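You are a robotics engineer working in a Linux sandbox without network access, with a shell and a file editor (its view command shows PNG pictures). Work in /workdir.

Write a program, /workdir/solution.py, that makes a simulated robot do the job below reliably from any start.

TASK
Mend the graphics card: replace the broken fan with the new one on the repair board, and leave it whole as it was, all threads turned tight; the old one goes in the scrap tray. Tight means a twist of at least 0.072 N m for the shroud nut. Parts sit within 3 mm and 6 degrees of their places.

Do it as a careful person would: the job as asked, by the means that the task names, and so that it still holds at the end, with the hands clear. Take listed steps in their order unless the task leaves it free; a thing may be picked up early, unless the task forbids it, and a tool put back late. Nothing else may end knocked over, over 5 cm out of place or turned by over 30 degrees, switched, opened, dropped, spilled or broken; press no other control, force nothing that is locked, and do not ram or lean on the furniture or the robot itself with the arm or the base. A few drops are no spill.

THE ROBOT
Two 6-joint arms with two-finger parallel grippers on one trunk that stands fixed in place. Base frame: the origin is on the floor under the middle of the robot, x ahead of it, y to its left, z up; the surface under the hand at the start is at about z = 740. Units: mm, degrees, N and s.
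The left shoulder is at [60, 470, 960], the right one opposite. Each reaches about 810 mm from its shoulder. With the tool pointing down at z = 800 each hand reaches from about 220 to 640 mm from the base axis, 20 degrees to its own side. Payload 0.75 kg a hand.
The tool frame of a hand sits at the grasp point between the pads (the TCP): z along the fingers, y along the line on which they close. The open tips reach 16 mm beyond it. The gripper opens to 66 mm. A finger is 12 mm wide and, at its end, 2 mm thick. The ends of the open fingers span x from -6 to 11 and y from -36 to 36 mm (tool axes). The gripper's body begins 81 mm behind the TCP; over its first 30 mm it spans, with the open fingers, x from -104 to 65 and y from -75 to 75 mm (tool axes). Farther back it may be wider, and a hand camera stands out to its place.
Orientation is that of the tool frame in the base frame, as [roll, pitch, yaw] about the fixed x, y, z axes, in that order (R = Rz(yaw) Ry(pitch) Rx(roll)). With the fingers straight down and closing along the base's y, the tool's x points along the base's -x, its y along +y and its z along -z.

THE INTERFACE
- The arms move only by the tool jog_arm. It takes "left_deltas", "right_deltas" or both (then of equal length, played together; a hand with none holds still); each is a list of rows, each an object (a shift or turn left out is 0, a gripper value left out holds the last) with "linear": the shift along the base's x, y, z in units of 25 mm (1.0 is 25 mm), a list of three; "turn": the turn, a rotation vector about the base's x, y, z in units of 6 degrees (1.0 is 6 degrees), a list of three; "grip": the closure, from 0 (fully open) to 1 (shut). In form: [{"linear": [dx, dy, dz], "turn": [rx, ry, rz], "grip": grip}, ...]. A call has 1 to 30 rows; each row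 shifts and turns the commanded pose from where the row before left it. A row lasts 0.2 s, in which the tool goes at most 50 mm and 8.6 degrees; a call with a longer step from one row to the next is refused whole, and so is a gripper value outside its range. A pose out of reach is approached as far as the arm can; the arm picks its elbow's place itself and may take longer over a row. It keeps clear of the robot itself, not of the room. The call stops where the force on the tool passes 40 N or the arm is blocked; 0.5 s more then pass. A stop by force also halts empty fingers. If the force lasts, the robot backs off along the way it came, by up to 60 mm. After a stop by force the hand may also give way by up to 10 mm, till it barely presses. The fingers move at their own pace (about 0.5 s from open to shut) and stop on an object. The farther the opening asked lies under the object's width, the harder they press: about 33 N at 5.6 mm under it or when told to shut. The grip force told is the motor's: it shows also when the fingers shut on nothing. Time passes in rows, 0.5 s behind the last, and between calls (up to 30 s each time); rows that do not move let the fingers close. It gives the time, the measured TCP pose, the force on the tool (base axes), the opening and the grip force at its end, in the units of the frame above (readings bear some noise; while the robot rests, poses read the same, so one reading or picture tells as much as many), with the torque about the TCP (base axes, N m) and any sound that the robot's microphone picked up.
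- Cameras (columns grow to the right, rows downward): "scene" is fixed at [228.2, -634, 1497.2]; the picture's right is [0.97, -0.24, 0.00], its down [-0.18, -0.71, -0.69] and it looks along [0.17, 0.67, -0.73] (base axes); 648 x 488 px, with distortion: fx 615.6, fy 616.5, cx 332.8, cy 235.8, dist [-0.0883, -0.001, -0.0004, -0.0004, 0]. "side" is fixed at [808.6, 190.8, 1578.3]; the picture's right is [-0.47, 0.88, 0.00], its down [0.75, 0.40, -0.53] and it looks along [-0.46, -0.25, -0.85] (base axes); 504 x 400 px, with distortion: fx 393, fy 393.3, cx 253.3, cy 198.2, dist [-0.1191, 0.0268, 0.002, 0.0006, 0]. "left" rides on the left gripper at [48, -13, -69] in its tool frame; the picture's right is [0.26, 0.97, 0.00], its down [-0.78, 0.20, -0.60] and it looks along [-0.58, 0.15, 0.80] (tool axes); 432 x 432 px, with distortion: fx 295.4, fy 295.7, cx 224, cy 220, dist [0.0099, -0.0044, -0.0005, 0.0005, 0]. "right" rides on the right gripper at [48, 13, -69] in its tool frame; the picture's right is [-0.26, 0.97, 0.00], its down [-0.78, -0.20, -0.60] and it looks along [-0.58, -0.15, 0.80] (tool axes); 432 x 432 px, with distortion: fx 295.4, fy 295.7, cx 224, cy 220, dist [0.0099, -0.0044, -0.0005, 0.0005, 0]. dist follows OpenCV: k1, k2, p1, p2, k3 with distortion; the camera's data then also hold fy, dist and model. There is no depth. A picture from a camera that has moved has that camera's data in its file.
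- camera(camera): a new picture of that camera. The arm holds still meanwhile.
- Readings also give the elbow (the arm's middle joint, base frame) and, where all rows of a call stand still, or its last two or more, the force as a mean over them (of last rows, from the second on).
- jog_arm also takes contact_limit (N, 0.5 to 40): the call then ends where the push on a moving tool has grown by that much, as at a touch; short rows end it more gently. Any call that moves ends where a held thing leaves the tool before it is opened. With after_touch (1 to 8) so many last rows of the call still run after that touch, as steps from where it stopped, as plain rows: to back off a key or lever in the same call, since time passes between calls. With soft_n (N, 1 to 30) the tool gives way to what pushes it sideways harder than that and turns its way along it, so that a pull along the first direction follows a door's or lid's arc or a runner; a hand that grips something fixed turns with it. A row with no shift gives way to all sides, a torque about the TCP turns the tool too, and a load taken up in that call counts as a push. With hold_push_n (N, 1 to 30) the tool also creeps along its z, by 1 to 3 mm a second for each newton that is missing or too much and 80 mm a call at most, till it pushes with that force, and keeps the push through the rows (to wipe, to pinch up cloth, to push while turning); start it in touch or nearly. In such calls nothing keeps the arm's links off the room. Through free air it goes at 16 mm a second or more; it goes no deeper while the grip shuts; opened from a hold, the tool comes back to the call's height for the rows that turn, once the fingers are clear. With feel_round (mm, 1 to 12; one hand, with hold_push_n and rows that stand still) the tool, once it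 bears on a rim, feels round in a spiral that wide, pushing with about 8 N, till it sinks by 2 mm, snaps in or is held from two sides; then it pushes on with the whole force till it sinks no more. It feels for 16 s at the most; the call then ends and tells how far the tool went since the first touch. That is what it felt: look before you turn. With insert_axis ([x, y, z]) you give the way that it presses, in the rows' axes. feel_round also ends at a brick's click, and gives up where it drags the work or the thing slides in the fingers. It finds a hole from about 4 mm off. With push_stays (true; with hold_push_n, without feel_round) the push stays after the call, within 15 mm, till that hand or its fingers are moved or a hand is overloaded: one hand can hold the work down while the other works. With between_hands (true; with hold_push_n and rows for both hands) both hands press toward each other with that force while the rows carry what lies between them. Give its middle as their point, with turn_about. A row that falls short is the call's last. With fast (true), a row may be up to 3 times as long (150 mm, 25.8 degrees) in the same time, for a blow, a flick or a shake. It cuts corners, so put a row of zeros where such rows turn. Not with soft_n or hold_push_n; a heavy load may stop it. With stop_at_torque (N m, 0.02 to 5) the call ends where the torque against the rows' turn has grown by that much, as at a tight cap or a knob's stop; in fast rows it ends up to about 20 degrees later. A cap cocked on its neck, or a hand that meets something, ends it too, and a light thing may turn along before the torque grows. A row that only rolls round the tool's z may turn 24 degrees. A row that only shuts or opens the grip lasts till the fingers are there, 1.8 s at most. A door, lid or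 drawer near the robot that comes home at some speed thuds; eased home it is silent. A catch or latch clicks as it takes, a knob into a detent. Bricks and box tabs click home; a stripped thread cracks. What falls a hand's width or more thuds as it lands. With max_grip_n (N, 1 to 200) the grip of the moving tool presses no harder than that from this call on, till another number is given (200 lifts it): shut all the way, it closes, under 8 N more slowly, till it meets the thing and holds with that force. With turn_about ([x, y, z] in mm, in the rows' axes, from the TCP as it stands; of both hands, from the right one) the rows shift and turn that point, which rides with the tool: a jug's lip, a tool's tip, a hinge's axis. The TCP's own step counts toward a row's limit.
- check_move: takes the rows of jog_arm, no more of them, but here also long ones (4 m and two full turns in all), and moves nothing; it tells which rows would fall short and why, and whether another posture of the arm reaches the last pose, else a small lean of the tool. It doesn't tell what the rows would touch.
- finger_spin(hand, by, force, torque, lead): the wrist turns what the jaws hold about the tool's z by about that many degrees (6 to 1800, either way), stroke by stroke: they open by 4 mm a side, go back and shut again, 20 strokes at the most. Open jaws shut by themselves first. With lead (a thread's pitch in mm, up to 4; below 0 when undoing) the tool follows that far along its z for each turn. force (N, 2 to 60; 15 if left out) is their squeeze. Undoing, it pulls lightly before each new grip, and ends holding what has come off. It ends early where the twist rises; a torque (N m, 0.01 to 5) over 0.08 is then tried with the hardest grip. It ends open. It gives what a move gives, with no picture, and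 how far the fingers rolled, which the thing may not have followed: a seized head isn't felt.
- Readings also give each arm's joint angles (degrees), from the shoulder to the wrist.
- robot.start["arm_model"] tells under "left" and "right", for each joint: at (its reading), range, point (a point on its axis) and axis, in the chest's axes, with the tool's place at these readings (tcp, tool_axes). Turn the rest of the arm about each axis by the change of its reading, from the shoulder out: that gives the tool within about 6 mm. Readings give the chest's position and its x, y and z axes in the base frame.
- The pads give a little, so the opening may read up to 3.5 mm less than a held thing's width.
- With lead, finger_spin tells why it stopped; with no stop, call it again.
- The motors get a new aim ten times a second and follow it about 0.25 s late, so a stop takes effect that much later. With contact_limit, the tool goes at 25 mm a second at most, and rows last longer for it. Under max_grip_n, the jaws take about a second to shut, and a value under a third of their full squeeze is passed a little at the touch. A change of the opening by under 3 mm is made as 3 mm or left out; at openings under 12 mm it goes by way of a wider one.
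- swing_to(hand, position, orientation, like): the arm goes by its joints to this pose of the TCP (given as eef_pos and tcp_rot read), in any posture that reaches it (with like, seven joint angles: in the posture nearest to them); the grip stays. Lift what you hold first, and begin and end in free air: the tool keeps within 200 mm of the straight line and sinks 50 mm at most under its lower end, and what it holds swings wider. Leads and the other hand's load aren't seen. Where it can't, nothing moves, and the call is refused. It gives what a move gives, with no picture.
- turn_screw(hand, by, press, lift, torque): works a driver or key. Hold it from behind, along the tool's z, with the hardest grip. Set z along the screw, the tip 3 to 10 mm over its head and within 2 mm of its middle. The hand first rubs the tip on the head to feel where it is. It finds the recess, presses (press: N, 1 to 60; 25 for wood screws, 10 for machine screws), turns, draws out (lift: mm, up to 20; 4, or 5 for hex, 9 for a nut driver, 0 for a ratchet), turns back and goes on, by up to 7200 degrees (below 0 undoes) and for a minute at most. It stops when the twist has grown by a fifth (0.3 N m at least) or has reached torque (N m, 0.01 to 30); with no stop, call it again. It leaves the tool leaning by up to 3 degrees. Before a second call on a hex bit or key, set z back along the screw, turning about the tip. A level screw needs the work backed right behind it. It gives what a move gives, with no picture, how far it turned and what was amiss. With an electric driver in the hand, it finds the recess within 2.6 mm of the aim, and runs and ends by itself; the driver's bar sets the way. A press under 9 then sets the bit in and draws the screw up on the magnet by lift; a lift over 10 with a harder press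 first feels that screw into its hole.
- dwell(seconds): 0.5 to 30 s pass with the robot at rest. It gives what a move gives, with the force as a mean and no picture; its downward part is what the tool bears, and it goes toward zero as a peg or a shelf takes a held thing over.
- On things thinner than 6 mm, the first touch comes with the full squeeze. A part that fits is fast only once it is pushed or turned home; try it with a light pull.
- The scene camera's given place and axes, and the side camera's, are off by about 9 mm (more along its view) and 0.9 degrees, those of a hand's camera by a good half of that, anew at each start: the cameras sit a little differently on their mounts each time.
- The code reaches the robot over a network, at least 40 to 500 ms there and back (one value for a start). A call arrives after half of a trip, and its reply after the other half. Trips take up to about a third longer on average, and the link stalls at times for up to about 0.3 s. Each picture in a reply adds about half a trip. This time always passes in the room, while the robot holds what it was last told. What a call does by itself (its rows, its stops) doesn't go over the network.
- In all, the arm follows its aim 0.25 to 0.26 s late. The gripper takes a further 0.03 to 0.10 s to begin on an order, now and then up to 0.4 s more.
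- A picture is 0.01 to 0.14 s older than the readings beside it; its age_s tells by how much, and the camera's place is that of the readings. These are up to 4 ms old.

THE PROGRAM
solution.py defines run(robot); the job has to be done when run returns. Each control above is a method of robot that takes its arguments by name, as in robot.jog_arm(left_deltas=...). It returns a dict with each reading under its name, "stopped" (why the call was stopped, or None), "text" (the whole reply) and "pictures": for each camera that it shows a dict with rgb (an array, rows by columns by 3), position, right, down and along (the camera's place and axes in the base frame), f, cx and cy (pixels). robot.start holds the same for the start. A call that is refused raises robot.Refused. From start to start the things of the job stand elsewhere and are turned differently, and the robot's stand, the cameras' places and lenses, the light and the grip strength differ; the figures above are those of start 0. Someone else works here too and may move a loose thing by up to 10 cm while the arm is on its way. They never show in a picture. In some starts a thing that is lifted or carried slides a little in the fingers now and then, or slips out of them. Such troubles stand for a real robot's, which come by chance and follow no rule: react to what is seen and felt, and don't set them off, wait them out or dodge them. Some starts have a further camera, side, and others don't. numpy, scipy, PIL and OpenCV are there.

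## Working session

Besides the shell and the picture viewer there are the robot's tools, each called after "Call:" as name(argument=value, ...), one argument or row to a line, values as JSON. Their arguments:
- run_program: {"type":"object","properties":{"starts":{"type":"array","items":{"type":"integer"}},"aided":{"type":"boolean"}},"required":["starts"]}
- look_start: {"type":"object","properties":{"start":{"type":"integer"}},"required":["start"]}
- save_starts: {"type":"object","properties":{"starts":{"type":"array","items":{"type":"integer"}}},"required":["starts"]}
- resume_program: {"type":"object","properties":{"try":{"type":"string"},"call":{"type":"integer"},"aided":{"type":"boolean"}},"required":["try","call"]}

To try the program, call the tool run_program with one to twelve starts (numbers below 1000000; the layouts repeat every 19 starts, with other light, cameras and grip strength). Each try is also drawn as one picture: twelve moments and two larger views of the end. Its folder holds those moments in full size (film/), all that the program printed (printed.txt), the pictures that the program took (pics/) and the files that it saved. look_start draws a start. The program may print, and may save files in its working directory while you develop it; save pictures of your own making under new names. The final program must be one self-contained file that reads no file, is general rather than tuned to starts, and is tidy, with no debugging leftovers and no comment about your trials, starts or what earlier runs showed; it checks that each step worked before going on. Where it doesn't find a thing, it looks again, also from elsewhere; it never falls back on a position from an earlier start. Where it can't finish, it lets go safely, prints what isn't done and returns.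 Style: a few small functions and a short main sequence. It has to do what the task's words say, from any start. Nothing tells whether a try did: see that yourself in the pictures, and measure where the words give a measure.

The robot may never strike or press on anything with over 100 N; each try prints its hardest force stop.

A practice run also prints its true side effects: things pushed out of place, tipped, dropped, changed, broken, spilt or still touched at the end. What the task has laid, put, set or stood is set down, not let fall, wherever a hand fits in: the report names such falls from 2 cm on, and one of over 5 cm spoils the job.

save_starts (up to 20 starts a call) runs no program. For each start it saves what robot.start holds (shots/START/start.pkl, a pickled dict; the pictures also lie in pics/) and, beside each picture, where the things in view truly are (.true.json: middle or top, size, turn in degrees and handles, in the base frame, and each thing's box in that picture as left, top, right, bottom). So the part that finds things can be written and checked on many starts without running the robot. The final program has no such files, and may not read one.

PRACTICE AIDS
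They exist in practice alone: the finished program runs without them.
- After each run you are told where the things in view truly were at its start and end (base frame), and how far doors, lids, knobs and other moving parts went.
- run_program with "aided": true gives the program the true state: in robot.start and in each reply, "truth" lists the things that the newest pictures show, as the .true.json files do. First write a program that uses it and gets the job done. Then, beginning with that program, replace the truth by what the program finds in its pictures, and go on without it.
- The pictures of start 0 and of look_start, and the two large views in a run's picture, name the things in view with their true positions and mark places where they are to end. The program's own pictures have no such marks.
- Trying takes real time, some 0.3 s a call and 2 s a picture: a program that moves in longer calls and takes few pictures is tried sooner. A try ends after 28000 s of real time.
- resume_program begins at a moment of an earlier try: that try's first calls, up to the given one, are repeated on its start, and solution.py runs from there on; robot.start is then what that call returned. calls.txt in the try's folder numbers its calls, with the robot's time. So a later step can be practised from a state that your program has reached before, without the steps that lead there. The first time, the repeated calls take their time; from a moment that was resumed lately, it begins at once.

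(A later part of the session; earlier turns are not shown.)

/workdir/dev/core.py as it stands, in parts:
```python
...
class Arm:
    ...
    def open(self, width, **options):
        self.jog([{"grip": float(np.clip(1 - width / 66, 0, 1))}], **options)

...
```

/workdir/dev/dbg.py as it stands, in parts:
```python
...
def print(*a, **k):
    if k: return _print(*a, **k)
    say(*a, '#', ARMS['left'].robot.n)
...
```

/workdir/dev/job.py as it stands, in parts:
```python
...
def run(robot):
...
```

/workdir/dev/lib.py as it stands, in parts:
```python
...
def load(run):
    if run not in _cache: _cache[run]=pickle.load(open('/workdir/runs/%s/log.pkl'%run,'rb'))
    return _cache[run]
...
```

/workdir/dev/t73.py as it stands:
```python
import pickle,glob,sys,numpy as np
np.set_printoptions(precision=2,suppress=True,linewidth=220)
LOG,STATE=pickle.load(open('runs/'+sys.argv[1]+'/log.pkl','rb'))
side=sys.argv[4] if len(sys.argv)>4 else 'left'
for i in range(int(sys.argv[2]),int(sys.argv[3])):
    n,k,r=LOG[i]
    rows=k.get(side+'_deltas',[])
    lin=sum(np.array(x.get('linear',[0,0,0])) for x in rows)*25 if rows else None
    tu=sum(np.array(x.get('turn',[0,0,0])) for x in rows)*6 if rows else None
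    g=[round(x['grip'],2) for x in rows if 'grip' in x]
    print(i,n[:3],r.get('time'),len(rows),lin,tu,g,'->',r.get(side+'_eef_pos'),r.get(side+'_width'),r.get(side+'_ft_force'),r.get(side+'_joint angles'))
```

```bash
cd /workdir && grep -n -B14 -A12 "held up" runs/052_start410/log.txt | cut -c1-260; echo ------; awk '/^STEP 2/,/^STEP 3/' runs/052_start400/log.txt | grep -v "locate" | cut -c1-220; echo -----; awk '/^STEP 10/,/^STEP 12/' runs/052_start400/log.txt | cut -c1-220
```

```text
154-  locate left # 346 True 117 0.82 1 jump [-0.2  -0.83 -0.94 -0.13 -0.02  0.03]
155-  held  new fan # 348 0.73 by [-0.01 -0.04  0.11 -0.61 -0.07  0.04] [(293, 3, 789, -90, 0), (293, -59, 780, -90, 0)]
156-  locate left # 348 True 183 0.86 1 jump [-0.38  0.56 -0.22  0.01  0.    0.06]
157-pressed left # 355 load [-0.64 31.31 26.42 -0.15  0.11  0.03] roll 33.0 w 49.0 z 793.7 F [-1.1, 1.9, 13.3] 0.02 [(293, 3, 780, -90, 0), (293, -59, 780, -90, 0)]
158-  held  new fan # 357 0.68 by [-0.02 -0.04  0.02 -0.07 -0.08 -0.07] [(293, 3, 780, -90, 0), (293, -59, 780, -90, 0)]
159-  locate left # 357 True 177 0.82 1 jump [-0.04  0.01 -0.13  0.02  0.01 -0.05]
160-  locate left # 361 True 319 0.78 1 jump [ 0.22  0.02  0.3   0.   -0.05  0.  ]
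161-  refit new fan # 361 0.72 by [ 0.01  0.15 -0.01  0.29 -0.11  0.21] at [-0.58 31.31 26.3 ] [(293, 3, 780, -90, 0), (293, -59, 780, -90, 0)]
162-STEP 7 install shroud # 363 t 526.4 cpu 72
163-  choose shroud 16 ('right', 0, 0, 0, 'cramped', 0)
164-  choose shroud 32 ('right', 0, 0, 0, 'cramped', 0)
165-  locate right # 368 False 0 0.00 7 jump [0. 0. 0. 0. 0. 0.]
166-  refit shroud # 368 1.00 by [-0.69 -4.82  1.05 -0.05 -0.04 -0.43] at [134.09  -9.97   0.78] [(428, -33, 754, -90, 0)]
167-  HELD [134.07  -6.65  44.78] (1.5, 10) [-0.75 -0.96  3.11] [0.77 1.32 7.78] [1.51 2.39 5.85] [1.18 2.11 4.5 ]
168:the right arm was held up # 372
169-  choose shroud 16 ('right', 0, 0, 0, 'cramped', 0)
170-  choose shroud 32 ('right', 0, 0, 0, 'cramped', 0)
171-  locate right # 378 False 0 0.00 7 jump [0. 0. 0. 0. 0. 0.]
172-  refit shroud # 378 1.00 by [ 0.79  0.07 -0.04  0.05 -0.15 -0.06] at [134.88  -9.92   0.74] [(428, -33, 754, -90, 0)]
173-  locate right # 380 False 0 0.00 7 jump [0. 0. 0. 0. 0. 0.]
174-  refit shroud # 380 1.00 by [-0.27  0.32 -0.14  0.1   0.    0.05] at [134.62  -9.6    0.6 ] [(428, -33, 754, -90, 0)]
175-  locate right # 386 False 0 0.00 7 jump [0. 0. 0. 0. 0. 0.]
176-  refit shroud # 386 1.00 by [ 0.11 -0.03 -0.27  0.04 -0.01  0.08] at [134.72  -9.63   0.33] [(428, -33, 754, -91, 0)]
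177-  held  shroud # 389 1.00 by [-0.08 -0.43  0.34 -0.17  0.17 -0.14] [(428, -33, 755, -90, 0)]
178-  tips shroud 1.2 sank [-0.71 -0.19  0.32]
179-  held  shroud # 392 1.00 by [ 0.   -0.05 -0.02 -0.01  0.02  0.01] [(428, -34, 791, -90, 0)]
180-  locate right # 392 False 0 0.00 7 jump [0. 0. 0. 0. 0. 0.]
------
STEP 2 take_off left nut # 48 t 76.9 cpu 39
rolled left # 61 tool [-0.28 70.07 62.12] roll -164.2 w 14.4 z 811.9 F [-0.3, -0.7, 7.6] -0.03 [(393, 41, 800, -120, 0), (393, -97, 799, -90, 0)]
rolled left # 71 tool [-0.65 69.79 64.3 ] roll -164.6 w 14.4 z 814.1 F [-1.0, 0.0, 1.0] -0.06 [(393, 41, 801, -150, 0), (393, -97, 799, -90, 0)]
rolled left # 79 tool [-0.34 69.15 65.43] roll -164.4 w 14.4 z 815.2 F [-5.8, 6.3, 0.0] 0.04 [(393, 41, 801, 179, 0), (393, -97, 799, -90, 0)]
rolled left # 88 tool [ 0.23 68.68 64.61] roll -164.5 w 14.4 z 814.4 F [1.0, -1.3, 2.5] 0.02 [(393, 41, 802, 149, 0), (393, -97, 799, -90, 0)]
rolled left # 95 tool [-0.27 68.66 65.23] roll -164.1 w 14.4 z 815.0 F [0.0, -0.2, 2.0] -0.05 [(393, 41, 802, 118, 0), (393, -97, 799, -90, 0)]
rolled left # 103 tool [-0.05 68.85 66.64] roll -164.7 w 14.4 z 816.4 F [0.8, 1.0, 1.0] 0.02 [(393, 41, 803, 88, 0), (393, -97, 799, -90, 0)]
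rolled left # 111 tool [-0.22 69.57 67.91] roll -164.3 w 14.4 z 817.7 F [3.5, -4.5, 6.0] -0.02 [(393, 41, 803, 57, 0), (393, -97, 799, -90, 0)]
rolled left # 118 tool [-0.62 69.64 67.55] roll 39.8 w 14.4 z 817.3 F [-2.5, 3.2, 0.8] -0.04 [(392, 42, 804, 180, 1), (393, -97, 799, -90, 0)]
rolled left # 119 tool [-0.62 69.64 67.55] roll 39.4 w 14.4 z 817.3 F [-2.6, 3.1, 0.8] -0.04 [(392, 42, 804, 180, 1), (393, -97, 799, -90, 0)]
pressed left # 120 load [-0.5  70.05 47.63  0.55  0.06 -0.11] roll 39.3 w 14.4 z 819.4 F [0.7, 0.7, -4.2] 0.0 [(392, 42, 806, 180, 0), (393, -97, 799, -90, 0)]
  held  left nut # 121 0.71 by [ 0.3  -0.43 -1.11 -0.42  0.16 -0.  ] [(392, 42, 806, 180, 0), (393, -97, 799, -90, 0)]
  tips left nut 7.1 sank [ -0.78   1.08 -13.78]
  refit shroud # 121 0.68 by [-0.29  0.44  0.14  0.    0.11  0.12] at [-0.29  0.44 28.14] [(393, -28, 783, -90, 0)]
pressed left # 122 load [-0.98 69.56 46.98  0.13  0.41 -0.1 ] roll 39.4 w 14.4 z 819.9 F [9.3, -10.7, -5.8] 0.02 [(392, 42, 806, -180, 0), (392, -97, 800, -90, 1)]
  held  left nut # 123 0.75 by [ 0.07 -0.37 -0.7  -0.04 -0.08  0.  ] [(392, 42, 806, -180, 0), (392, -97, 800, -90, 1)]
  refit shroud # 123 0.66 by [-0.42  0.38  0.36 -0.02 -0.44  0.1 ] at [-0.42  0.38 28.36] [(393, -28, 783, -90, 1)]
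pressed left # 124 load [-3.03 72.35 47.5   0.61  0.73 -0.17] roll 39.5 w 14.4 z 821.2 F [4.6, -7.0, -5.1] 0.01 [(389, 45, 808, 180, 0), (393, -97, 799, -90, 0)]
  held  left nut # 125 0.72 by [ 0.02 -0.11 -0.26  0.23 -0.18 -0.  ] [(389, 45, 808, 180, 0), (393, -97, 799, -90, 0)]
  refit shroud # 125 0.65 by [ 0.06  0.27 -0.06 -0.04  0.11  0.04] at [ 0.06  0.27 27.94] [(393, -28, 783, -90, 0)]
pressed left # 126 load [-1.17 70.28 45.84  0.33  0.06 -0.22] roll 39.5 w 14.4 z 819.7 F [-6.1, 9.0, 15.3] 0.02 [(391, 43, 806, -180, 1), (393, -97, 799, -90, 0)]
  refit left nut # 130 0.58 by [ 0.32 -0.38  0.66  0.31  2.37  0.  ] at [-0.84 69.89 46.5 ] [(393, 41, 803, -173, 0), (393, -97, 799, -90, 0)]
the left nut hangs on its thread # 132
rolled left # 147 tool [ 0.71 68.66 62.95] roll -164.6 w 14.4 z 812.7 F [0.2, 1.1, 5.8] -0.03 [(393, 41, 803, 157, 0), (393, -97, 799, -90, 0)]
rolled left # 156 tool [ 0.9  68.06 63.56] roll -164.6 w 14.4 z 813.3 F [0.0, 0.6, 0.8] -0.01 [(394, 41, 803, 129, 0), (393, -97, 799, -90, 0)]
rolled left # 163 tool [-0.23 68.87 64.91] roll -164.6 w 14.4 z 814.7 F [1.5, -1.5, 5.2] 0.01 [(393, 41, 803, 100, 1), (393, -97, 799, -90, 0)]
rolled left # 170 tool [ 0.02 69.28 63.13] roll -164.5 w 14.4 z 812.9 F [1.9, -3.4, 3.4] 0.0 [(393, 41, 803, 70, 0), (393, -97, 799, -90, 0)]
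rolled left # 177 tool [ 0.36 68.92 66.08] roll -164.5 w 14.4 z 815.9 F [-0.9, 1.0, -0.1] -0.02 [(393, 42, 804, 41, 1), (393, -97, 799, -90, 0)]
rolled left # 185 tool [ 0.24 68.35 65.66] roll -164.3 w 14.4 z 815.4 F [2.1, -3.0, 3.0] 0.0 [(393, 41, 803, 7, 1), (393, -97, 799, -90, 0)]
rolled left # 192 tool [-0.02 69.84 67.04] roll -164.4 w 14.4 z 816.9 F [3.2, -4.4, 1.2] -0.02 [(393, 41, 804, -21, 1), (393, -97, 799, -90, 0)]
rolled left # 199 tool [ 0.15 67.96 66.83] roll 39.9 w 14.4 z 816.6 F [2.0, -4.3, 0.2] -0.02 [(393, 41, 803, 103, 1), (393, -97, 799, -90, 0)]
rolled left # 200 tool [ 0.14 67.85 66.85] roll 39.3 w 14.4 z 816.6 F [1.5, -3.0, 0.8] -0.05 [(393, 41, 803, 104, 1), (393, -97, 799, -90, 0)]
pressed left # 201 load [ 0.72 66.69 49.11 -0.24 -0.11  0.05] roll 39.3 w 14.4 z 820.9 F [3.1, -3.4, -4.4] 0.0 [(393, 40, 808, 104, 1), (393, -97, 799, -90, 0)]
  held  left nut # 202 0.59 by [ 0.04  0.41 -0.72 -0.2   0.11 -0.  ] [(393, 40, 808, 104, 1), (393, -97, 799, -90, 0)]
  tips left nut 6.7 sank [  1.55  -2.55 -13.73]
  refit shroud # 202 0.71 by [ 0.06 -0.23  0.08 -0.11  0.21  0.04] at [ 0.06 -0.23 28.08] [(393, -28, 783, -90, 0)]
pressed left # 203 load [ 0.41 67.65 50.31 -0.54 -0.1   0.04] roll 39.4 w 14.4 z 822.8 F [9.6, -11.9, -4.0] 0.02 [(393, 41, 810, 104, 1), (393, -97, 799, -90, 0)]
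  held  left nut # 204 0.62 by [ 0.11 -0.22 -0.68  0.35  0.07  0.  ] [(393, 41, 810, 104, 1), (393, -97, 799, -90, 0)]
  refit shroud # 204 0.69 by [ 0.19 -0.21  0.24 -0.05  0.11  0.03] at [ 0.19 -0.21 28.24] [(393, -28, 783, -90, 0)]
pressed left # 205 load [ 0.23 66.98 52.92 -0.28 -0.04  0.06] roll 39.3 w 14.4 z 826.1 F [3.6, -3.1, -4.0] -0.01 [(393, 40, 813, 104, 1), (393, -97, 799, -90, 0)]
  held  left nut # 206 0.73 by [ 0.1  -0.05  0.21 -0.31 -0.12  0.  ] [(393, 40, 813, 104, 1), (393, -97, 799, -90, 0)]
  refit shroud # 206 0.72 by [-0.   -0.34  0.25 -0.1   0.1   0.01] at [-0.   -0.34 28.25] [(393, -28, 783, -90, 0)]
  spot left nut [  0. 125.]
  held  left nut # 208 0.78 by [ 0.1  -0.17 -0.21 -0.25  0.04 -0.  ] [(392, 39, 821, 104, 1), (393, -97, 799, -90, 0)]
  held  left nut # 213 0.52 by [-0.35 -0.22  0.26 -0.57 -0.19  0.  ] [(392, 98, 794, 104, 0), (393, -97, 799, -90, 0)]
  held  left nut # 216 0.46 by [ 0.12  0.14 -0.08  0.25  0.09  0.  ] [(391, 99, 767, 104, 0), (393, -97, 799, -90, 0)]
pressed left # 217 load [  0.97 122.75  -1.75  -0.52  -0.11  -0.05] roll 43.2 w 14.4 z 771.2 F [-3.7, 4.5, 1.4] 0.06 [(394, 96, 759, 104, 0), (393, -97, 799, -90, 0)]
  refit left nut # 221 0.69 by [-0.01  0.05 -1.06  0.54  0.06  0.  ] at [  0.96 122.79  -2.81] [(394, 95, 758, 104, 0), (393, -97, 799, -90, 0)]
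STEP 3 take_off right nut # 223 t 328.2 cpu 42
-----
STEP 10 fasten right nut # 563 t 741.5 cpu 68
  locate right # 566 True 123 0.93 1 jump [-0.39 -0.17 -0.07 -0.01  0.03 -0.01]
  locate right # 569 True 111 0.92 1 jump [ 0.45 -0.01 -0.    0.   -0.02 -0.  ]
rolled right # 576 tool [ -1.63 -68.76  66.02] roll 133.1 w 14.0 z 816.2 F [-1.4, -1.6, 0.1] -0.02 [(393, 41, 803, 104, 0), (393, -97, 803, -41, 0)]
rolled right # 583 tool [ -1.91 -66.91  66.75] roll 133.2 w 14.4 z 817.0 F [-3.0, -2.6, -0.8] -0.01 [(393, 41, 803, 104, 0), (393, -97, 802, 23, 0)]
rolled right # 590 tool [ -2.03 -68.51  64.74] roll 132.5 w 14.4 z 814.9 F [-3.3, -2.3, 0.8] 0.04 [(393, 41, 804, 104, 0), (393, -97, 802, 87, 0)]
rolled right # 597 tool [ -2.13 -68.07  65.72] roll 132.6 w 14.4 z 815.9 F [-3.3, -3.1, -0.5] 0.03 [(393, 41, 803, 104, 0), (393, -97, 801, 148, 0)]
rolled right # 605 tool [ -2.37 -67.49  64.21] roll 133.0 w 14.4 z 814.4 F [-0.1, 0.1, -0.1] 0.04 [(393, 41, 804, 104, 0), (393, -97, 801, -151, 0)]
rolled right # 612 tool [ -1.85 -68.42  63.13] roll 133.0 w 14.0 z 813.3 F [-1.6, -1.2, 1.1] -0.02 [(393, 41, 803, 104, 0), (393, -97, 800, -89, 0)]
rolled right # 619 tool [ -2.35 -68.1   62.64] roll 132.9 w 14.0 z 812.8 F [-0.9, 1.5, -0.4] 0.05 [(393, 41, 804, 104, 0), (393, -97, 799, -28, 0)]
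  # 626 jog_arm {'stop_at_torque': 0.08} ['stopped in row 17 (right hand): the torque grew by the amount asked; the commanded pose is now the measured one']
rolled right # 626 tool [ -3.27 -83.04  63.08] roll -18.1 w 0.0 z 813.0 F [-2.6, -2.1, 5.8] 0.02 [(394, 42, 803, 104, 0), (394, -96, 799, -124, 0)]
pressed right # 632 tool [ -2.91 -77.83  91.58] roll -17.5 w 28.0 z 841.6 F [0.3, -0.3, -5.5] -0.03 []
the right nut is not tight # 634
  locate right # 640 True 122 0.95 1 jump [ 0.11  0.47  0.41  0.06 -0.08  0.23]
  locate right # 644 True 111 0.93 1 jump [ 0.2  -0.15 -0.26 -0.06  0.    0.03]
  # 652 jog_arm {'stop_at_torque': 0.08} ['stopped in row 2 (right hand): the torque grew by the amount asked; the commanded pose is now the measured one']
rolled right # 652 tool [ -0.   -68.57  66.98] roll -163.2 w 14.4 z 817.1 F [3.9, 5.7, 1.1] -0.04 [(393, 41, 803, 104, 0), (393, -97, 799, -125, 0)]
  # 655 jog_arm {'stop_at_torque': 0.1} ['stopped in row 3 (right hand): the torque grew by the amount asked; the commanded pose is now the measured one']
rolled right # 655 tool [ -0.28 -68.66  67.  ] roll -162.8 w 14.4 z 817.1 F [-0.4, -0.8, 0.8] -0.12 [(393, 41, 803, 104, 0), (393, -97, 799, -125, 0)]
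pressed right # 657 tool [ -0.22 -68.48  93.6 ] roll -163.6 w 28.4 z 843.7 F [0.9, 0.3, -5.4] 0.01 []
STEP 11 fasten left nut # 659 t 906.0 cpu 69
  locate left # 666 True 114 0.95 1 jump [ 0.13  0.39  0.2  -0.02 -0.03 -0.06]
  locate left # 668 True 105 0.92 1 jump [ 0.44  0.51 -0.1   0.02  0.02  0.09]
rolled left # 680 tool [-1.95 69.1  64.26] roll 132.4 w 14.4 z 813.7 F [0.4, -1.1, 6.9] 0.05 [(393, 42, 803, 165, 0), (393, -96, 799, -125, 0)]
rolled left # 689 tool [ 0.72 69.32 67.79] roll 132.4 w 14.4 z 817.2 F [7.7, -10.5, 6.9] 0.0 [(393, 42, 802, -135, 0), (393, -96, 799, -125, 0)]
rolled left # 697 tool [ 0.04 68.73 65.35] roll 132.6 w 14.4 z 814.8 F [4.2, -5.9, 7.6] 0.04 [(393, 42, 802, -74, 0), (394, -96, 799, -125, 0)]
rolled left # 705 tool [-0.94 69.2  63.36] roll 132.6 w 14.4 z 812.8 F [1.9, -0.3, 6.7] 0.05 [(393, 42, 801, -14, 0), (393, -96, 799, -125, 0)]
rolled left # 713 tool [ 1.34 68.62 64.68] roll 132.7 w 14.4 z 814.1 F [1.2, -1.8, 6.7] 0.0 [(394, 42, 801, 46, 0), (394, -96, 799, -125, 0)]
rolled left # 720 tool [-0.26 69.1  63.47] roll 132.5 w 14.4 z 812.9 F [-2.6, 3.0, 5.2] 0.08 [(393, 42, 800, 107, 0), (393, -96, 799, -125, 0)]
rolled left # 727 tool [ 0.63 69.07 63.4 ] roll 132.7 w 14.4 z 812.9 F [2.9, -2.7, 6.1] 0.01 [(393, 42, 799, 166, 0), (393, -96, 799, -125, 0)]
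  # 738 jog_arm {'stop_at_torque': 0.08} ['stopped in row 8 (left hand): the torque grew by the amount asked; the commanded pose is now the measured one']
rolled left # 738 tool [-0.64 69.09 62.75] roll -94.5 w 14.4 z 812.3 F [-2.5, 2.1, 0.8] -0.19 [(393, 42, 799, 93, 0), (393, -96, 799, -125, 0)]
  # 741 jog_arm {'stop_at_torque': 0.1} ['stopped in row 3 (left hand): the torque grew by the amount asked; the commanded pose is now the measured one']
rolled left # 741 tool [-0.74 68.9  63.03] roll -94.2 w 14.4 z 812.6 F [-3.0, 3.0, -0.9] -0.12 [(393, 42, 799, 92, 0), (393, -96, 799, -125, 0)]
pressed left # 743 tool [-1.84 71.12 93.31] roll -95.8 w 28.4 z 842.9 F [1.1, -1.4, -5.1] 0.03 []
STEP 12 withdraw # 745 t 1070.2 cpu 70
```

```bash
cd /workdir && cat > dev/t74.py <<'E'
import sys,glob,json,re,numpy as np
d='runs/'+sys.argv[1]
calls=[l.split() for l in open(d+'/calls.txt')]
pics=sorted(p for p in glob.glob(d+'/pics/*.json') if not p.split('/')[-1].startswith('000'))
k=0;run=[];tp=0
out=[]
for n,t,_,name in calls:
    t=float(t)
    if name=='camera':
        j=json.load(open(pics[k])); 
        out.append('[%s] #%s %s %s'%(' '.join(run) if len(run)<16 else '%d calls'%len(run),n,pics[k].split('/')[-1][:5],np.round(j['position']).astype(int))); k+=1; run=[]
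    else: run.append(('S' if name=='swing_to' else '')+'%.0f'%(t-tp))
    tp=t
print('\n'.join(out[int(sys.argv[2]):]))
E
python3 dev/t74.py 051_start400 18
```

```text
[8] #42 049_r [ 434 -330  956]
[2 1 1] #46 053_l [ 403  287 1018]
[8] #48 056_l [305 222 935]
[1 2 1] #52 060_l [384  93 930]
[2] #54 063_l [385  94 903]
[64 calls] #119 141_l [384  94 890]
[1] #121 143_l [384  94 891]
[2] #123 145_l [384  94 896]
[1] #125 147_l [383  95 905]
[1 1 1 1] #130 153_l [384 150 876]
[2] #132 155_l [383 149 851]
[2 1 1 2] #137 161_l [384 150 870]
[2 1 2 1 2 1] #144 168_r [ 373 -145  925]
[1] #146 171_r [ 372 -146  901]
[58 calls] #205 237_r [ 372 -145  888]
[2] #207 239_r [ 372 -144  891]
[1] #209 241_r [ 371 -144  893]
[1] #211 243_r [ 371 -144  901]
[1 1 1 1] #216 248_r [ 372 -200  872]
[2] #218 250_r [ 373 -200  848]
[3 2 1 2] #223 256_r [ 372 -200  869]
[2 1 1 2] #228 261_r [374 -63 941]
[2] #230 263_r [374 -65 886]
[2 1 1 1] #235 268_r [373 -63 863]
[1 1] #238 272_r [373 -63 864]
[2 2] #241 275_r [373 -62 903]
[3 1 1 1 1 1] #248 282_r [ 467 -119  876]
[3] #250 284_r [ 467 -118  848]
[3 1 1 2] #255 290_r [ 467 -118  862]
[3 1 1 2] #260 295_r [371 -40 942]
[2] #262 297_r [375 -42 889]
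[2] #264 299_r [374 -41 863]
[2 1] #267 302_r [373 -41 862]
[2 2] #270 306_r [373 -41 898]
[1 1 2 2 1] #276 312_r [ 433 -323  873]
[] #277 313_r [ 433 -322  873]
[3 1] #280 316_r [ 432 -307  850]
[3 1 1 2] #285 322_r [ 434 -303  870]
[2 1] #288 325_r [ 433 -303  912]
[2 1 2] #292 329_l [312 210 917]
[2] #294 331_l [313 211 864]
[2] #296 333_l [313 210 838]
[2 1] #299 336_l [314 210 838]
[1 2] #302 339_l [316 209 873]
[2 1 2] #306 344_l [385  54 901]
[2] #308 346_l [385  53 874]
[2 1 1 1 1 1 1 3 1] #318 356_l [385  52 866]
[2 1 2] #322 360_l [385  54 894]
[2 1 3 1 3 1] #329 368_r [ 471 -127  914]
[2 1 1] #333 372_r [ 468 -128  858]
[3 1] #336 375_r [ 467 -128  835]
[2 1] #339 378_r [ 467 -128  835]
[1 2] #342 381_r [ 468 -127  872]
[2 1 1 1 1] #348 388_r [373 -72 904]
[2] #350 390_r [373 -72 876]
[1 1 1 3 1] #356 396_r [373 -70 862]
[2 1 2] #360 400_r [372 -70 893]
[1 1 3 2 2 1] #367 408_l [385 147 920]
[2] #369 410_l [384 147 863]
[2 1 1 1] #374 415_l [384 145 840]
[1 1] #377 418_l [384 144 839]
[2 2] #380 421_l [383 144 874]
[2 1 1 1] #385 426_l [384  89 902]
[1 1 1] #389 430_l [388  91 892]
[1 1 2 1] #394 436_l [389  90 887]
[2] #396 438_l [384  91 890]
[2 2 1] #400 442_l [385  91 884]
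[2 1 2] #404 446_l [385  91 912]
[1 1 3 2 2] #410 452_r [ 368 -197  914]
[2] #412 454_r [ 372 -198  861]
[2 1] #415 457_r [ 371 -197  836]
[2 1] #418 460_r [ 371 -197  836]
[2 2] #421 464_r [ 370 -195  870]
[2 1 1 1] #426 469_r [ 371 -136  899]
[1] #428 471_r [ 377 -139  891]
[1 2 1] #432 475_r [ 378 -139  885]
[2 1] #435 478_r [ 373 -139  891]
[1 1 1 1 2 1] #442 485_r [ 373 -139  882]
[2 1 2] #446 489_r [ 373 -140  914]
[1 1 1 1] #451 495_r [ 372 -143  929]
[1] #453 497_r [ 372 -144  901]
[79 calls] #533 581_l [385  97 927]
[2 1] #536 584_l [385  96 905]
```

```bash
cd /workdir && for s in 400 404 408 410; do echo "== $s"; awk '{printf "%s:%.1f%s ", $1, $2-p, ($4=="swing_to"?"S":($4=="camera"?"C":"")); p=$2}' runs/051_start$s/calls.txt | tr ' ' '\n' | tail -30 | tr '\n' ' '; echo; python3 dev/t74.py 051_start$s 0 | head -26 | cut -c1-70 | tr '\n' ';'; echo; done
```

```text
== 400
584:1.3 585:3.2 586:0.9 587:1.0 588:0.7 589:7.0 590:0.8 591:1.2 592:1.1 593:3.2 594:1.0 595:1.0 596:0.9 597:7.4 598:0.9 599:1.2 600:1.0 601:3.1 602:1.2 603:1.0 604:0.9 605:2.7 606:1.0 607:1.0 608:1.1 609:0.9 610:1.6 611:0.8S 612:1.6 613:2.4 
[S2 1] #3 003_r [ 367 -397 1018];[1] #5 005_r [ 367 -397 1018];[S3 1] #8 009_l [ 369  396 1018];[1] #10 011_l [ 369  396 1019];[1 3] #13 015_l [ 345   82 1015];[9] #15 018_l [375  67 997];[] #16 019_l [375  66 998];[2] #18 021_l [384 184 932];[1] #20 023_l [382 120 927];[1] #22 025_l [383  63 927];[3 1 2] #26 030_r [ 344  -83 1016];[9] #28 033_r [377 -97 997];[] #29 034_r [376 -97 997];[2] #31 036_r [ 357 -230  928];[2] #33 038_r [ 371 -173  924];[1] #35 041_r [ 372 -114  925];[1] #37 043_r [ 372 -114  926];[1 2] #40 046_r [ 386 -342 1018];[8] #42 049_r [ 434 -330  956];[2 1 1] #46 053_l [ 403  287 1018];[8] #48 056_l [305 222 935];[1 2 1] #52 060_l [384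  93 930];[2] #54 063_l [385  94 903];[64 calls] #119 141_l [384  94 890];[1] #121 143_l [384  94 891];[2] #123 145_l [384  94 896];
== 404
654:1.3 655:3.2 656:1.1 657:1.1 658:1.1 659:6.7 660:1.0 661:1.3 662:3.3 663:1.1 664:1.0 665:1.1 666:1.3 667:6.7 668:1.1 669:1.3 670:3.2 671:1.1 672:1.1 673:1.1 674:1.3 675:2.8 676:1.8 677:1.1 678:1.3 679:1.1 680:1.7 681:0.9S 682:1.8 683:2.5 
[S2 1] #3 003_r [ 367 -397 1018];[1] #5 005_r [ 367 -397 1018];[S3 1] #8 009_l [ 368  396 1017];[2] #10 012_l [ 368  396 1017];[1 2] #13 015_l [ 345   81 1017];[10] #15 018_l [378 110 994];[] #16 019_l [378 110 994];[2] #18 021_l [386 234 932];[2] #20 023_l [384 173 929];[1] #22 026_l [384 114 926];[3 1 2] #26 031_r [ 344  -84 1016];[10] #28 034_r [ 382  -78 1001];[] #29 035_r [ 382  -78 1001];[2] #31 037_r [ 382 -181  928];[2] #33 039_r [ 379 -119  927];[1] #35 042_r [375 -62 927];[1] #37 044_r [378 -61 927];[1 2] #40 047_r [ 400 -290 1020];[9] #42 050_r [ 441 -277  960];[2 1 2] #46 054_l [ 405  338 1018];[6] #48 057_l [382 318 936];[1 2] #51 060_l [385 146 929];[2] #53 063_l [385 146 903];[64 calls] #118 141_l [386 144 890];[2] #120 144_l [384 147 894];[1] #122 146_l [386 145 895];
== 408
570:1.1 571:1.2 572:3.3 573:1.1 574:1.1 575:1.7 576:6.7 577:1.1 578:1.3 579:3.2 580:1.1 581:1.1 582:1.1 583:0.9 584:8.7 585:1.1 586:1.3 587:3.5 588:1.0 589:1.1 590:1.5 591:4.1 592:1.1 593:1.1 594:1.3 595:1.1 596:1.7 597:0.9S 598:1.7 599:2.5 
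[S2 1] #3 003_r [ 368 -398 1018];[2] #5 006_r [ 368 -398 1018];[S3 1] #8 009_l [ 369  397 1018];[1] #10 012_l [ 369  397 1018];[1 2] #13 015_l [ 346   82 1016];[10] #15 018_l [337  94 993];[] #16 019_l [337  94 993];[2] #18 021_l [336 221 930];[1] #20 023_l [328 161 924];[2] #22 026_l [325 102 924];[3 1 2] #26 031_r [ 344  -83 1015];[11] #28 034_r [320 -63 998];[] #29 035_r [320 -64 995];[2] #31 037_r [ 336 -188  933];[1] #33 039_r [ 335 -131  926];[2] #35 042_r [335 -71 929];[1] #37 044_r [336 -72 929];[1 2] #40 047_r [ 352 -296 1020];[7] #42 051_r [ 392 -284  959];[2 1 2] #46 055_l [ 352  330 1015];[7] #48 058_l [352 291 928];[1 2] #51 061_l [327 132 925];[2 1 1 1 1 1 1] #59 071_l [326 134 899];[63 calls] #123 148_l [327 133 887];[2] #125 150_l [327 134 889];[2] #127 152_l [328 133 893];
== 410
656:1.0 657:1.0 658:1.1 659:1.4 660:9.2 661:1.1 662:1.2 663:3.2 664:1.1 665:1.0 666:1.0 667:0.9 668:9.4 669:1.0 670:1.3 671:1.2 672:3.2 673:1.3 674:1.0 675:1.1 676:0.8 677:2.7 678:1.3 679:1.0 680:2.0 681:1.0 682:1.7 683:0.9S 684:1.6 685:2.4 
[S2 1] #3 003_r [ 367 -397 1017];[1] #5 005_r [ 366 -397 1017];[S3 1] #8 009_l [ 369  397 1017];[1] #10 011_l [ 369  397 1018];[1 2] #13 015_l [ 344   83 1015];[9 1] #16 019_l [276  67 994];[] #17 020_l [276  67 994];[2] #19 022_l [305 183 930];[2] #21 025_l [293 122 927];[1] #23 027_l [292  62 926];[3 1 2 1] #28 033_r [ 350  -85 1016];[10] #30 036_r [288 -98 997];[] #31 037_r [288 -98 997];[2] #33 039_r [ 276 -229  929];[1] #35 041_r [ 276 -168  925];[1] #37 044_r [ 274 -110  925];[1] #39 046_r [ 274 -108  925];[1 2] #42 049_r [ 294 -335 1016];[8] #44 052_r [ 341 -327  959];[2 1 1] #48 056_l [ 308  291 1018];[7] #50 059_l [331 238 933];[1 2] #53 062_l [290  94 928];[2 1 1 1] #58 068_l [289  94 901];[62 calls] #121 145_l [290  93 888];[2] #123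 147_l [290  94 890];[2] #125 149_l [289  94 892];
```

```bash
cd /workdir && for s in 400 404 408 410; do echo "== $s"; awk '{printf "%s%s ", ($4=="camera"?"\n#" $1:sprintf("%.1f",$2-p)), ($4=="swing_to"?"S":""); p=$2}' runs/051_start$s/calls.txt | awk 'NF>7' | cut -c1-420; echo; done
```

```text
== 400
#54 0.8 1.4 1.8 2.0 1.0 0.9 1.0 1.4 3.6 1.0 1.1 3.6 0.9 1.0 1.0 1.5 3.6 1.0 0.9 3.8 1.0 1.0 0.9 1.0 1.0 1.5 3.6 0.9 1.2 3.6 0.9 1.0 1.8 3.5 1.0 1.1 3.6 1.0 0.9 1.6 3.7 0.7 1.2 3.5 1.0 1.0 0.7 3.6 1.0 1.1 3.6 1.0 1.0 1.1 3.6 1.0 1.1 3.7 0.9 1.0 1.6 1.7 0.8 1.4 
#146 0.9 1.3 2.4 2.0 0.9 1.0 3.6 0.9 1.0 3.5 1.0 1.0 0.7 3.6 1.0 0.9 3.6 1.0 0.9 1.4 3.6 1.0 1.0 3.5 1.0 1.0 1.3 3.5 1.0 0.9 3.8 1.0 0.9 1.4 3.5 0.8 1.0 3.5 1.0 1.0 1.5 3.6 1.0 0.9 3.8 0.9 1.0 0.8 3.5 0.8 1.0 3.5 1.0 0.9 1.4 2.4 0.7 1.4 
#308 1.8 1.1 1.2 1.0 1.2 0.9 1.4 2.8 0.9 
#453 0.8 1.4 1.8 1.7 1.0 0.8 7.0 1.4 1.2 3.1 1.0 1.0 1.5 6.6 1.0 1.2 3.1 1.0 1.0 0.9 7.0 0.9 1.2 3.3 0.9 1.0 1.0 6.5 0.8 1.2 3.1 1.0 0.9 1.2 8.7 0.9 1.2 3.2 0.9 1.0 1.0 7.7 1.0 1.2 3.1 1.0 1.0 1.0 1.0 1.3 6.6 1.0 1.1 3.3 0.9 1.0 1.4 3.6 1.0 1.0 1.1 1.0 1.6 0.7S 1.0 2.6 0.7 2.5 1.0 0.9 1.0 1.0 1.0 0.8 0.9 1.0 1.1 1.0 1.0 
#536 0.8 1.2 2.5 1.6 1.0 0.9 1.2 1.0 1.7 6.6 1.0 0.9 3.2 1.0 0.9 1.0 1.0 0.9 8.3 0.9 1.0 3.2 1.0 0.9 1.0 1.0 0.7 7.4 1.0 1.1 3.2 0.9 1.0 1.0 1.0 1.7 8.6 0.9 1.2 3.2 0.9 1.0 1.0 1.8 7.7 1.0 0.9 1.3 3.2 0.9 1.0 0.7 7.0 0.8 1.2 1.1 3.2 1.0 1.0 0.9 7.4 0.9 1.2 1.0 3.1 1.2 1.0 0.9 2.7 1.0 1.0 1.1 0.9 1.6 0.8S 1.6 2.4 

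== 404
#53 1.0 1.3 1.9 2.1 1.1 1.0 3.7 1.3 1.1 1.3 1.3 3.6 1.1 1.1 1.1 1.0 3.8 1.1 1.0 3.7 1.1 1.3 1.1 1.0 3.7 1.5 1.1 3.6 1.1 1.1 1.5 3.6 1.6 1.1 3.6 1.1 1.1 1.2 3.7 1.0 1.1 3.7 1.1 1.1 1.4 3.7 1.5 1.1 3.7 1.0 1.1 1.1 1.5 3.7 1.9 1.0 3.7 1.1 1.1 1.1 1.4 2.0 0.9 1.5 
#146 1.0 1.3 2.7 2.1 1.1 1.3 1.0 1.1 1.1 1.4 3.8 1.0 1.1 3.7 1.0 1.3 1.1 0.9 3.7 1.0 1.3 3.7 1.0 1.1 0.9 3.7 1.0 1.3 3.7 1.1 1.2 1.1 1.0 3.7 1.1 1.4 3.7 1.0 1.1 1.1 3.7 1.1 1.0 3.7 1.2 1.1 1.0 1.7 3.8 1.1 1.1 3.6 1.1 1.1 1.6 3.7 1.1 1.1 3.6 1.1 1.1 1.1 1.3 1.0 1.1 1.1 1.3 2.4 0.9 1.5 
#367 2.8 1.5 1.2 1.0S 0.8 1.7 1.5 
#390 1.4 1.0 1.3 1.1 1.1 1.5 1.1 
#443 1.8 1.0 1.1 1.1 1.1 1.1 1.0 1.1 1.1 2.1 1.1 
#516 1.0 1.3 2.0 1.7 1.0 1.1 1.1 9.9 1.1 1.2 3.3 1.3 1.1 1.0 1.1 0.9 9.6 1.0 1.3 1.5 1.1 1.0 3.3 1.1 1.1 1.0 1.1 1.5 10.7 1.0 1.4 3.3 1.3 1.3 1.1 10.7 1.1 1.3 1.3 1.1 1.1 3.4 1.1 1.1 1.0 1.3 1.3 1.1 1.2 10.7 1.1 1.3 3.2 1.2 1.1 1.1 10.2 1.1 1.3 1.3 1.1 3.2 1.1 1.1 1.1 1.1 1.6 9.9 0.9 1.3 1.2 1.1 1.1 1.0 3.3 1.5 1.1 1.1 1.1 1.5 2.9 1.4 1.1 1.2 1.1 1.7 0.9S 1.3 2.5 0.8 2.5 1.1 
#611 1.0 1.7 2.8 1.7 1.1 1.1 1.0 7.3 1.1 1.2 3.3 1.1 1.1 1.1 1.3 6.6 1.1 1.3 3.2 1.2 1.1 1.1 1.0 1.7 9.9 1.9 1.3 3.2 1.1 1.1 2.1 10.3 1.9 1.3 3.3 1.0 1.1 1.1 1.1 1.8 7.9 1.3 1.3 3.2 1.1 1.1 1.1 6.7 1.0 1.3 3.3 1.1 1.0 1.1 1.3 6.7 1.1 1.3 3.2 1.1 1.1 1.1 1.3 2.8 1.8 1.1 1.3 1.1 1.7 0.9S 1.8 2.5 

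== 408
#51 1.7 1.1 1.1 1.1 1.0 1.1 1.1 
#59 1.0 1.1 2.0 2.1 1.1 1.1 3.7 1.0 1.1 3.7 1.1 1.1 1.1 1.1 1.5 3.7 1.1 1.0 3.7 1.1 1.1 1.1 1.1 0.9 3.7 1.0 1.1 3.7 1.1 1.5 1.3 3.7 1.1 1.0 3.7 1.1 1.1 1.3 3.7 0.9 1.1 3.7 1.0 1.1 1.1 0.9 3.7 1.1 1.1 3.6 1.2 1.0 1.3 3.7 1.1 1.1 3.7 1.1 1.0 0.9 1.9 0.9 1.5 
#150 1.1 1.5 2.5 2.1 1.0 1.1 1.5 3.7 2.0 1.0 3.7 1.2 1.2 1.1 0.9 3.8 1.5 1.3 3.7 1.0 1.1 1.1 0.9 3.7 1.3 1.1 3.8 1.1 1.1 1.3 3.7 1.5 1.3 3.6 1.1 1.1 1.1 3.7 1.9 1.1 3.7 1.1 1.1 0.9 3.7 1.7 1.1 3.7 1.2 1.0 1.1 3.7 1.1 1.1 3.7 1.1 1.1 1.1 1.1 1.3 2.5 0.9 1.5 
#249 1.7 1.1 1.1 1.1 1.0 1.5 1.1 1.7 0.9S 0.9 1.6 1.7 
#456 1.1 1.2 2.0 1.7 1.1 1.1 1.1 9.9 1.9 1.3 3.3 1.0 1.2 1.0 1.1 9.5 1.9 1.3 3.3 1.1 1.1 1.7 11.5 1.9 1.3 3.3 1.1 1.1 1.0 11.9 1.9 1.3 3.3 1.2 1.1 1.1 11.1 1.7 1.3 1.3 3.3 1.5 1.1 1.1 1.2 9.1 0.9 1.3 3.4 1.1 1.1 1.7 10.6 2.0 1.3 3.3 1.1 1.1 1.7 3.1 1.8 1.1 1.8 1.1 1.7 1.0S 1.2 2.5 0.9 2.5 1.1 
#532 1.0 1.1 2.5 2.1 1.1 0.9 9.0 1.1 1.3 3.3 1.1 1.1 1.0 1.1 9.5 1.1 1.3 3.3 1.1 1.1 1.3 6.6 1.3 1.3 3.3 1.1 1.1 1.0 1.5 9.9 1.0 1.3 3.3 1.1 1.1 1.5 6.7 1.1 1.2 3.3 1.1 1.1 1.7 6.7 1.1 1.3 3.2 1.1 1.1 1.1 0.9 8.7 1.1 1.3 3.5 1.0 1.1 1.5 4.1 1.1 1.1 1.3 1.1 1.7 0.9S 1.7 2.5 

== 410
#58 1.0 1.4 1.8 1.9 1.0 1.0 1.1 1.2 3.6 1.1 1.0 3.7 1.1 1.0 1.2 3.7 1.0 1.0 1.3 3.6 1.2 1.1 1.0 3.6 1.1 1.0 3.7 1.1 1.0 1.1 1.4 3.8 1.0 1.1 3.6 1.1 1.0 1.4 3.7 1.0 1.0 3.6 1.1 1.0 0.8 3.9 1.0 1.0 3.6 1.1 1.0 1.5 3.6 1.0 1.0 3.7 1.1 1.1 0.8 1.8 0.9 1.4 
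#152 1.0 1.2 2.4 2.1 1.0 1.0 3.7 1.0 1.0 1.3 3.5 1.2 1.1 1.0 0.9 3.6 0.8 1.2 3.8 1.0 1.1 1.2 3.6 1.1 1.1 3.6 1.1 1.0 1.4 3.7 1.0 1.0 3.7 1.0 1.0 1.3 3.6 1.0 1.1 3.6 1.0 1.1 1.1 1.4 3.6 1.1 1.0 3.6 1.1 1.0 1.4 3.6 1.1 1.0 3.8 1.0 1.0 1.5 2.5 0.8 1.4 
#325 1.7 1.3 1.4 1.2 1.3 2.6 1.0 
#337 1.6 0.8 2.9 1.3 2.9 1.1 1.0 
#356 3.6 1.0 1.4 0.9S 0.8 1.0 1.5 
#389 1.7 1.2 1.2 1.3 1.0 1.3 1.2 3.3 1.0 
#409 2.2 1.1 1.1 1.0 1.0 2.1 0.8 1.8 1.0 
#523 0.9 0.8 1.9 1.8 1.1 0.8 10.6 1.1 1.0 3.2 1.2 1.0 1.4 11.0 1.1 1.0 3.3 1.0 1.0 1.1 11.0 1.0 1.1 3.2 1.1 1.0 1.0 1.5 10.7 1.0 1.3 3.2 1.0 1.2 1.0 1.0 9.8 0.9 1.3 3.2 1.0 1.0 1.1 1.0 1.1 1.0 11.9 1.1 1.0 3.2 1.1 1.0 1.1 1.0 0.8 12.1 1.0 1.0 3.4 1.0 1.0 1.1 1.4 3.1 1.0 1.1 1.2 1.0 1.7 0.8S 1.2 2.5 2.0 2.5 1.2 1.2 
#602 1.0 1.4 2.5 1.7 1.0 1.1 1.1 1.1 1.0 1.0 1.1 0.8 11.5 1.0 1.0 3.3 1.0 1.1 1.0 1.0 6.7 0.8 1.0 1.3 1.0 3.4 1.1 1.0 1.0 1.1 6.6 1.1 1.0 3.2 1.1 1.0 1.0 1.1 1.4 9.1 1.0 1.2 3.2 1.1 1.0 1.1 1.2 0.8 6.7 1.1 1.0 1.2 3.5 1.0 1.0 1.1 1.4 9.2 1.1 1.2 3.2 1.1 1.0 1.0 0.9 9.4 1.0 1.3 1.2 3.2 1.3 1.0 1.1 0.8 2.7 1.3 1.0 2.0 1.0 1.7 0.9S 1.6 2.4 
```

```bash
cd /workdir && python3 dev/t73.py 052_start410 365 381 right; python3 - <<'E'
import pickle
LOG,STATE=pickle.load(open('/workdir/runs/052_start410/log.pkl','rb'))
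for i in range(369,373): print(i,[l for l in LOG[i][2]['text'].split('\n') if not l.startswith(('left_','right_','chest','time'))])
E
python3 dev/t74.py 051_start404 40 | sed -n 1,45p | cut -c1-80; python3 dev/t74.py 051_start408 36 | sed -n 1,14p | cut -c1-80
```

```text
365 jog 530.1 1 [0 0 0] [0 0 0] [0.0] -> [316.8, -378.3, 943.7] 65.9 [4.7, 1.0, -2.0] [21.0, -12.7, 0.0, 126.8, -2.1, 64.1, -68.4]
366 jog 533.1 11 [ 104.84  361.71 -101.23] [ 1.09  0.29 -0.79] [] -> [414.6, -14.8, 844.3] 65.9 [-8.4, -11.7, 0.0] [52.8, 53.8, 0.0, 44.8, -2.2, 80.5, -36.3]
367 jog 534.1 2 [ 9.73 -2.5   0.25] [ 0.7  -0.76 -0.1 ] [] -> [424.4, -17.3, 843.6] 65.9 [-8.1, -10.6, 0.6] [51.9, 54.2, 0.0, 44.2, -2.2, 79.8, -37.0]
368 cam None 0 None None [] -> None None None None
369 jog 537.7 7 [ -2.19  -7.81 -57.91] [-0.61  0.55 -0.34] [] -> [425.5, -22.8, 787.4] 65.9 [0.2, 0.2, 3.1] [51.5, 57.3, 0.0, 49.2, -2.2, 72.0, -36.9]
370 jog 538.7 2 [-0.09  2.51 13.18] [ 0.9  -0.76  0.24] [] -> [424.0, -25.1, 782.7] 65.9 [10.0, 13.4, -3.6] [51.5, 57.3, 0.0, 50.1, -2.2, 71.5, -36.9]
371 jog 539.8 2 [-0.74 -0.48  3.6 ] [-0.03  0.16 -0.04] [] -> [423.3, -26.2, 784.6] 65.9 [11.0, 13.6, -5.0] [51.5, 57.1, 0.0, 50.1, -2.3, 72.0, -36.9]
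372 jog 540.8 2 [1.21 1.89 2.91] [ 0.6  -0.44  0.02] [] -> [423.6, -25.9, 786.0] 65.9 [3.5, 5.1, -5.0] [51.5, 56.7, 0.0, 50.6, -2.4, 71.5, -36.9]
373 jog 541.6 1 [0 0 0] [0 0 0] [0.0] -> [423.6, -26.0, 786.0] 65.9 [3.7, 4.9, -3.9] [51.5, 56.7, 0.0, 50.6, -2.4, 71.5, -36.9]
374 jog 543.7 7 [ 0.8  -1.58 48.91] [-0.44  0.1  -0.34] [] -> [422.6, -27.8, 831.6] 65.9 [2.1, 3.3, -5.2] [51.5, 53.1, 0.0, 48.7, -2.4, 77.5, -37.0]
375 jog 544.5 1 [0 0 0] [-0.05 -0.02  0.73] [] -> [423.2, -27.4, 834.1] 65.9 [0.9, 0.8, -5.4] [51.5, 53.0, 0.0, 48.5, -2.5, 77.7, -37.3]
376 jog 545.6 1 [0 0 0] [0 0 0] [0.0] -> [423.2, -27.4, 834.1] 65.9 [1.0, 1.8, -5.4] [51.5, 53.0, 0.0, 48.5, -2.5, 77.7, -37.3]
377 jog 546.6 2 [ 0.72  3.76 12.48] [ 0.94 -0.41 -0.74] [] -> [425.1, -24.0, 845.6] 65.9 [2.0, 2.7, -4.6] [51.5, 52.9, 0.0, 46.5, -2.3, 79.2, -37.2]
378 cam None 0 None None [] -> None None None None
379 jog 549.7 7 [ -1.21  -5.14 -77.48] [-1.83  1.12  0.04] [] -> [426.1, -25.0, 790.3] 65.9 [-1.9, -3.0, 2.4] [51.3, 56.6, 0.0, 50.0, -2.3, 71.8, -37.1]
380 cam None 0 None None [] -> None None None None
369 ["right joints allow a turn about the tool's z of: [210.0, -130.0]"]
370 ["right joints allow a turn about the tool's z of: [210.0, -130.0]"]
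371 ["right joints allow a turn about the tool's z of: [210.0, -130.0]"]
372 ["right joints allow a turn about the tool's z of: [210.0, -130.0]"]
[2] #244 280_l [388  64 894]
[2] #246 282_l [387  63 868]
[2 1] #249 285_l [387  63 866]
[2 2] #252 288_l [387  64 906]
[2 1 1 1 1] #258 295_l [482 142 884]
[2] #260 297_l [482 141 855]
[4 2 1 2] #265 302_l [484 139 879]
[2 1 2 1 3 1] #272 310_r [380 -10 927]
[2 1] #275 313_r [380 -11 874]
[2 1] #278 316_r [378 -11 848]
[2 2] #281 319_r [378 -11 849]
[2 2] #284 322_r [377 -13 886]
[2 1 2 2] #289 327_r [ 441 -297  862]
[] #290 328_r [ 441 -297  862]
[3] #292 331_r [ 440 -283  833]
[4 1 1 2] #297 336_r [ 444 -281  855]
[3 1] #300 339_r [ 442 -281  890]
[3 1 2 1] #305 344_l [358 284 922]
[3 1 1] #309 349_l [357 283 864]
[3] #311 351_l [357 283 838]
[2 2] #314 354_l [357 283 839]
[2 2] #317 357_l [359 282 873]
[3 1 2] #321 361_l [385 103 900]
[2 1 1] #325 365_l [386 104 873]
[2 1 1 1 3 1] #332 373_l [385 103 864]
[3 1 2] #336 377_l [385 103 892]
[2 1 2 2 1] #342 383_l [483 154 919]
[2] #344 385_l [484 155 864]
[1 2 1 1 2] #350 392_l [ 485  194 1021]
[17] #352 394_l [502 241 970]
[1 1 1] #356 398_l [501 215 918]
[2] #358 400_l [502 217 862]
[2 1] #361 404_l [503 217 838]
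[3 1] #364 407_l [503 217 838]
[2 2] #367 410_l [505 216 878]
[3 2 1 S1 1 2 2] #375 418_l [ 456  194 1020]
[20] #377 421_l [463 189 974]
[1 2] #380 424_l [464 185 918]
[2] #382 426_l [462 185 864]
[2] #384 428_l [462 185 838]
[2 1] #387 431_l [462 186 838]
[2 2] #390 434_l [462 186 878]
[1 1 1 1 1 2 1] #398 442_l [385  93 909]
[2] #400 444_l [388  94 880]
[1 1 1 3 1] #406 451_l [387  94 866]
[1 1 1 1] #225 260_r [ 334 -157  874]
[2] #227 262_r [ 332 -156  850]
[3 2 2 2] #232 268_r [ 332 -156  869]
[2 1 3 1 3] #238 274_l [323  48 937]
[2] #240 276_l [327  51 886]
[2 1] #243 280_l [326  49 861]
[1 1] #246 283_l [326  49 861]
[2 2] #249 286_l [326  49 899]
[2 1 1 1 1 2 1 2 S1 1 2 2] #262 300_l [ 426  126 1014]
[21] #264 303_l [425 109 967]
[3 1 3 1 1 1] #271 310_r [337 -11 934]
[2] #273 312_r [337 -12 882]
[2] #275 314_r [336 -12 857]
[2 2] #278 317_r [336 -11 857]
```

```bash
cd /workdir && python3 dev/t74.py 051_start410 52 | sed -n 1,42p | cut -c1-80; cat > solution.py <<'E'
def run(robot):
    print([l for l in robot.start["text"].split("\n") if not l.startswith(("chest", "left_joint", "right_joint", "left_elbow", "right_elbow"))])
    print([(t["name"], t["centre"], t["tilt"]) for t in robot.camera(camera="scene").get("truth", []) if "centre" in t and "shroud" in t["name"]])
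E
```

```text
[1 1 2 2 1] #291 330_r [ 334 -321  873]
[] #292 331_r [ 334 -321  873]
[3 1] #295 334_r [ 336 -304  853]
[3 1 1 2] #300 339_r [ 340 -304  875]
[3 1] #303 342_r [ 340 -305  908]
[4 1 2] #307 347_l [327 222 918]
[2] #309 349_l [326 223 862]
[2 1] #312 352_l [327 222 837]
[2 1] #315 355_l [327 223 838]
[2 2] #318 358_l [328 224 872]
[2 1 2] #322 362_l [289  55 899]
[2 1] #325 366_l [292  54 872]
[2 1 1 1 1 3 1] #333 374_l [292  54 863]
[2 1 2] #337 378_l [291  55 891]
[2 1 3 1 3 1 1] #345 387_r [408 -73 907]
[3 1] #348 390_r [409 -79 857]
[3] #350 392_r [408 -78 833]
[3 1] #353 395_r [410 -76 836]
[2 2] #356 398_r [411 -74 873]
[4 1 1 S1 1 1 2] #364 407_r [ 343 -106 1018]
[20] #366 409_r [351 -97 978]
[1 2] #369 412_r [350 -69 923]
[4] #371 414_r [350 -70 868]
[2 1 1] #375 419_r [351 -68 844]
[1 1] #378 422_r [352 -67 845]
[2 2] #381 425_r [353 -64 875]
[1 1 1 1 1] #387 431_r [271 -62 904]
[4] #389 433_r [272 -64 877]
[2 1 1 1 1 1 1 3 1] #399 444_r [271 -65 868]
[2 1 2] #403 448_r [271 -65 899]
[1 1 3 2 2] #409 454_l [369  90 914]
[2 1 1 1 1 2 1 2 1] #419 464_l [368  94 918]
[2] #421 466_l [367  92 864]
[2 2 1 1 1] #427 473_l [ 366  131 1018]
[11] #429 475_l [366  53 940]
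[3 2 3 1] #434 480_r [358 -94 917]
[2] #436 482_r [355 -92 861]
[3] #438 485_r [355 -92 837]
[3 1] #441 488_r [357 -92 837]
[2 2] #444 491_r [358 -96 867]
[2 1 1 1 1] #450 497_r [272   1 900]
[1 1 1 1] #455 502_r [276   3 892]
```

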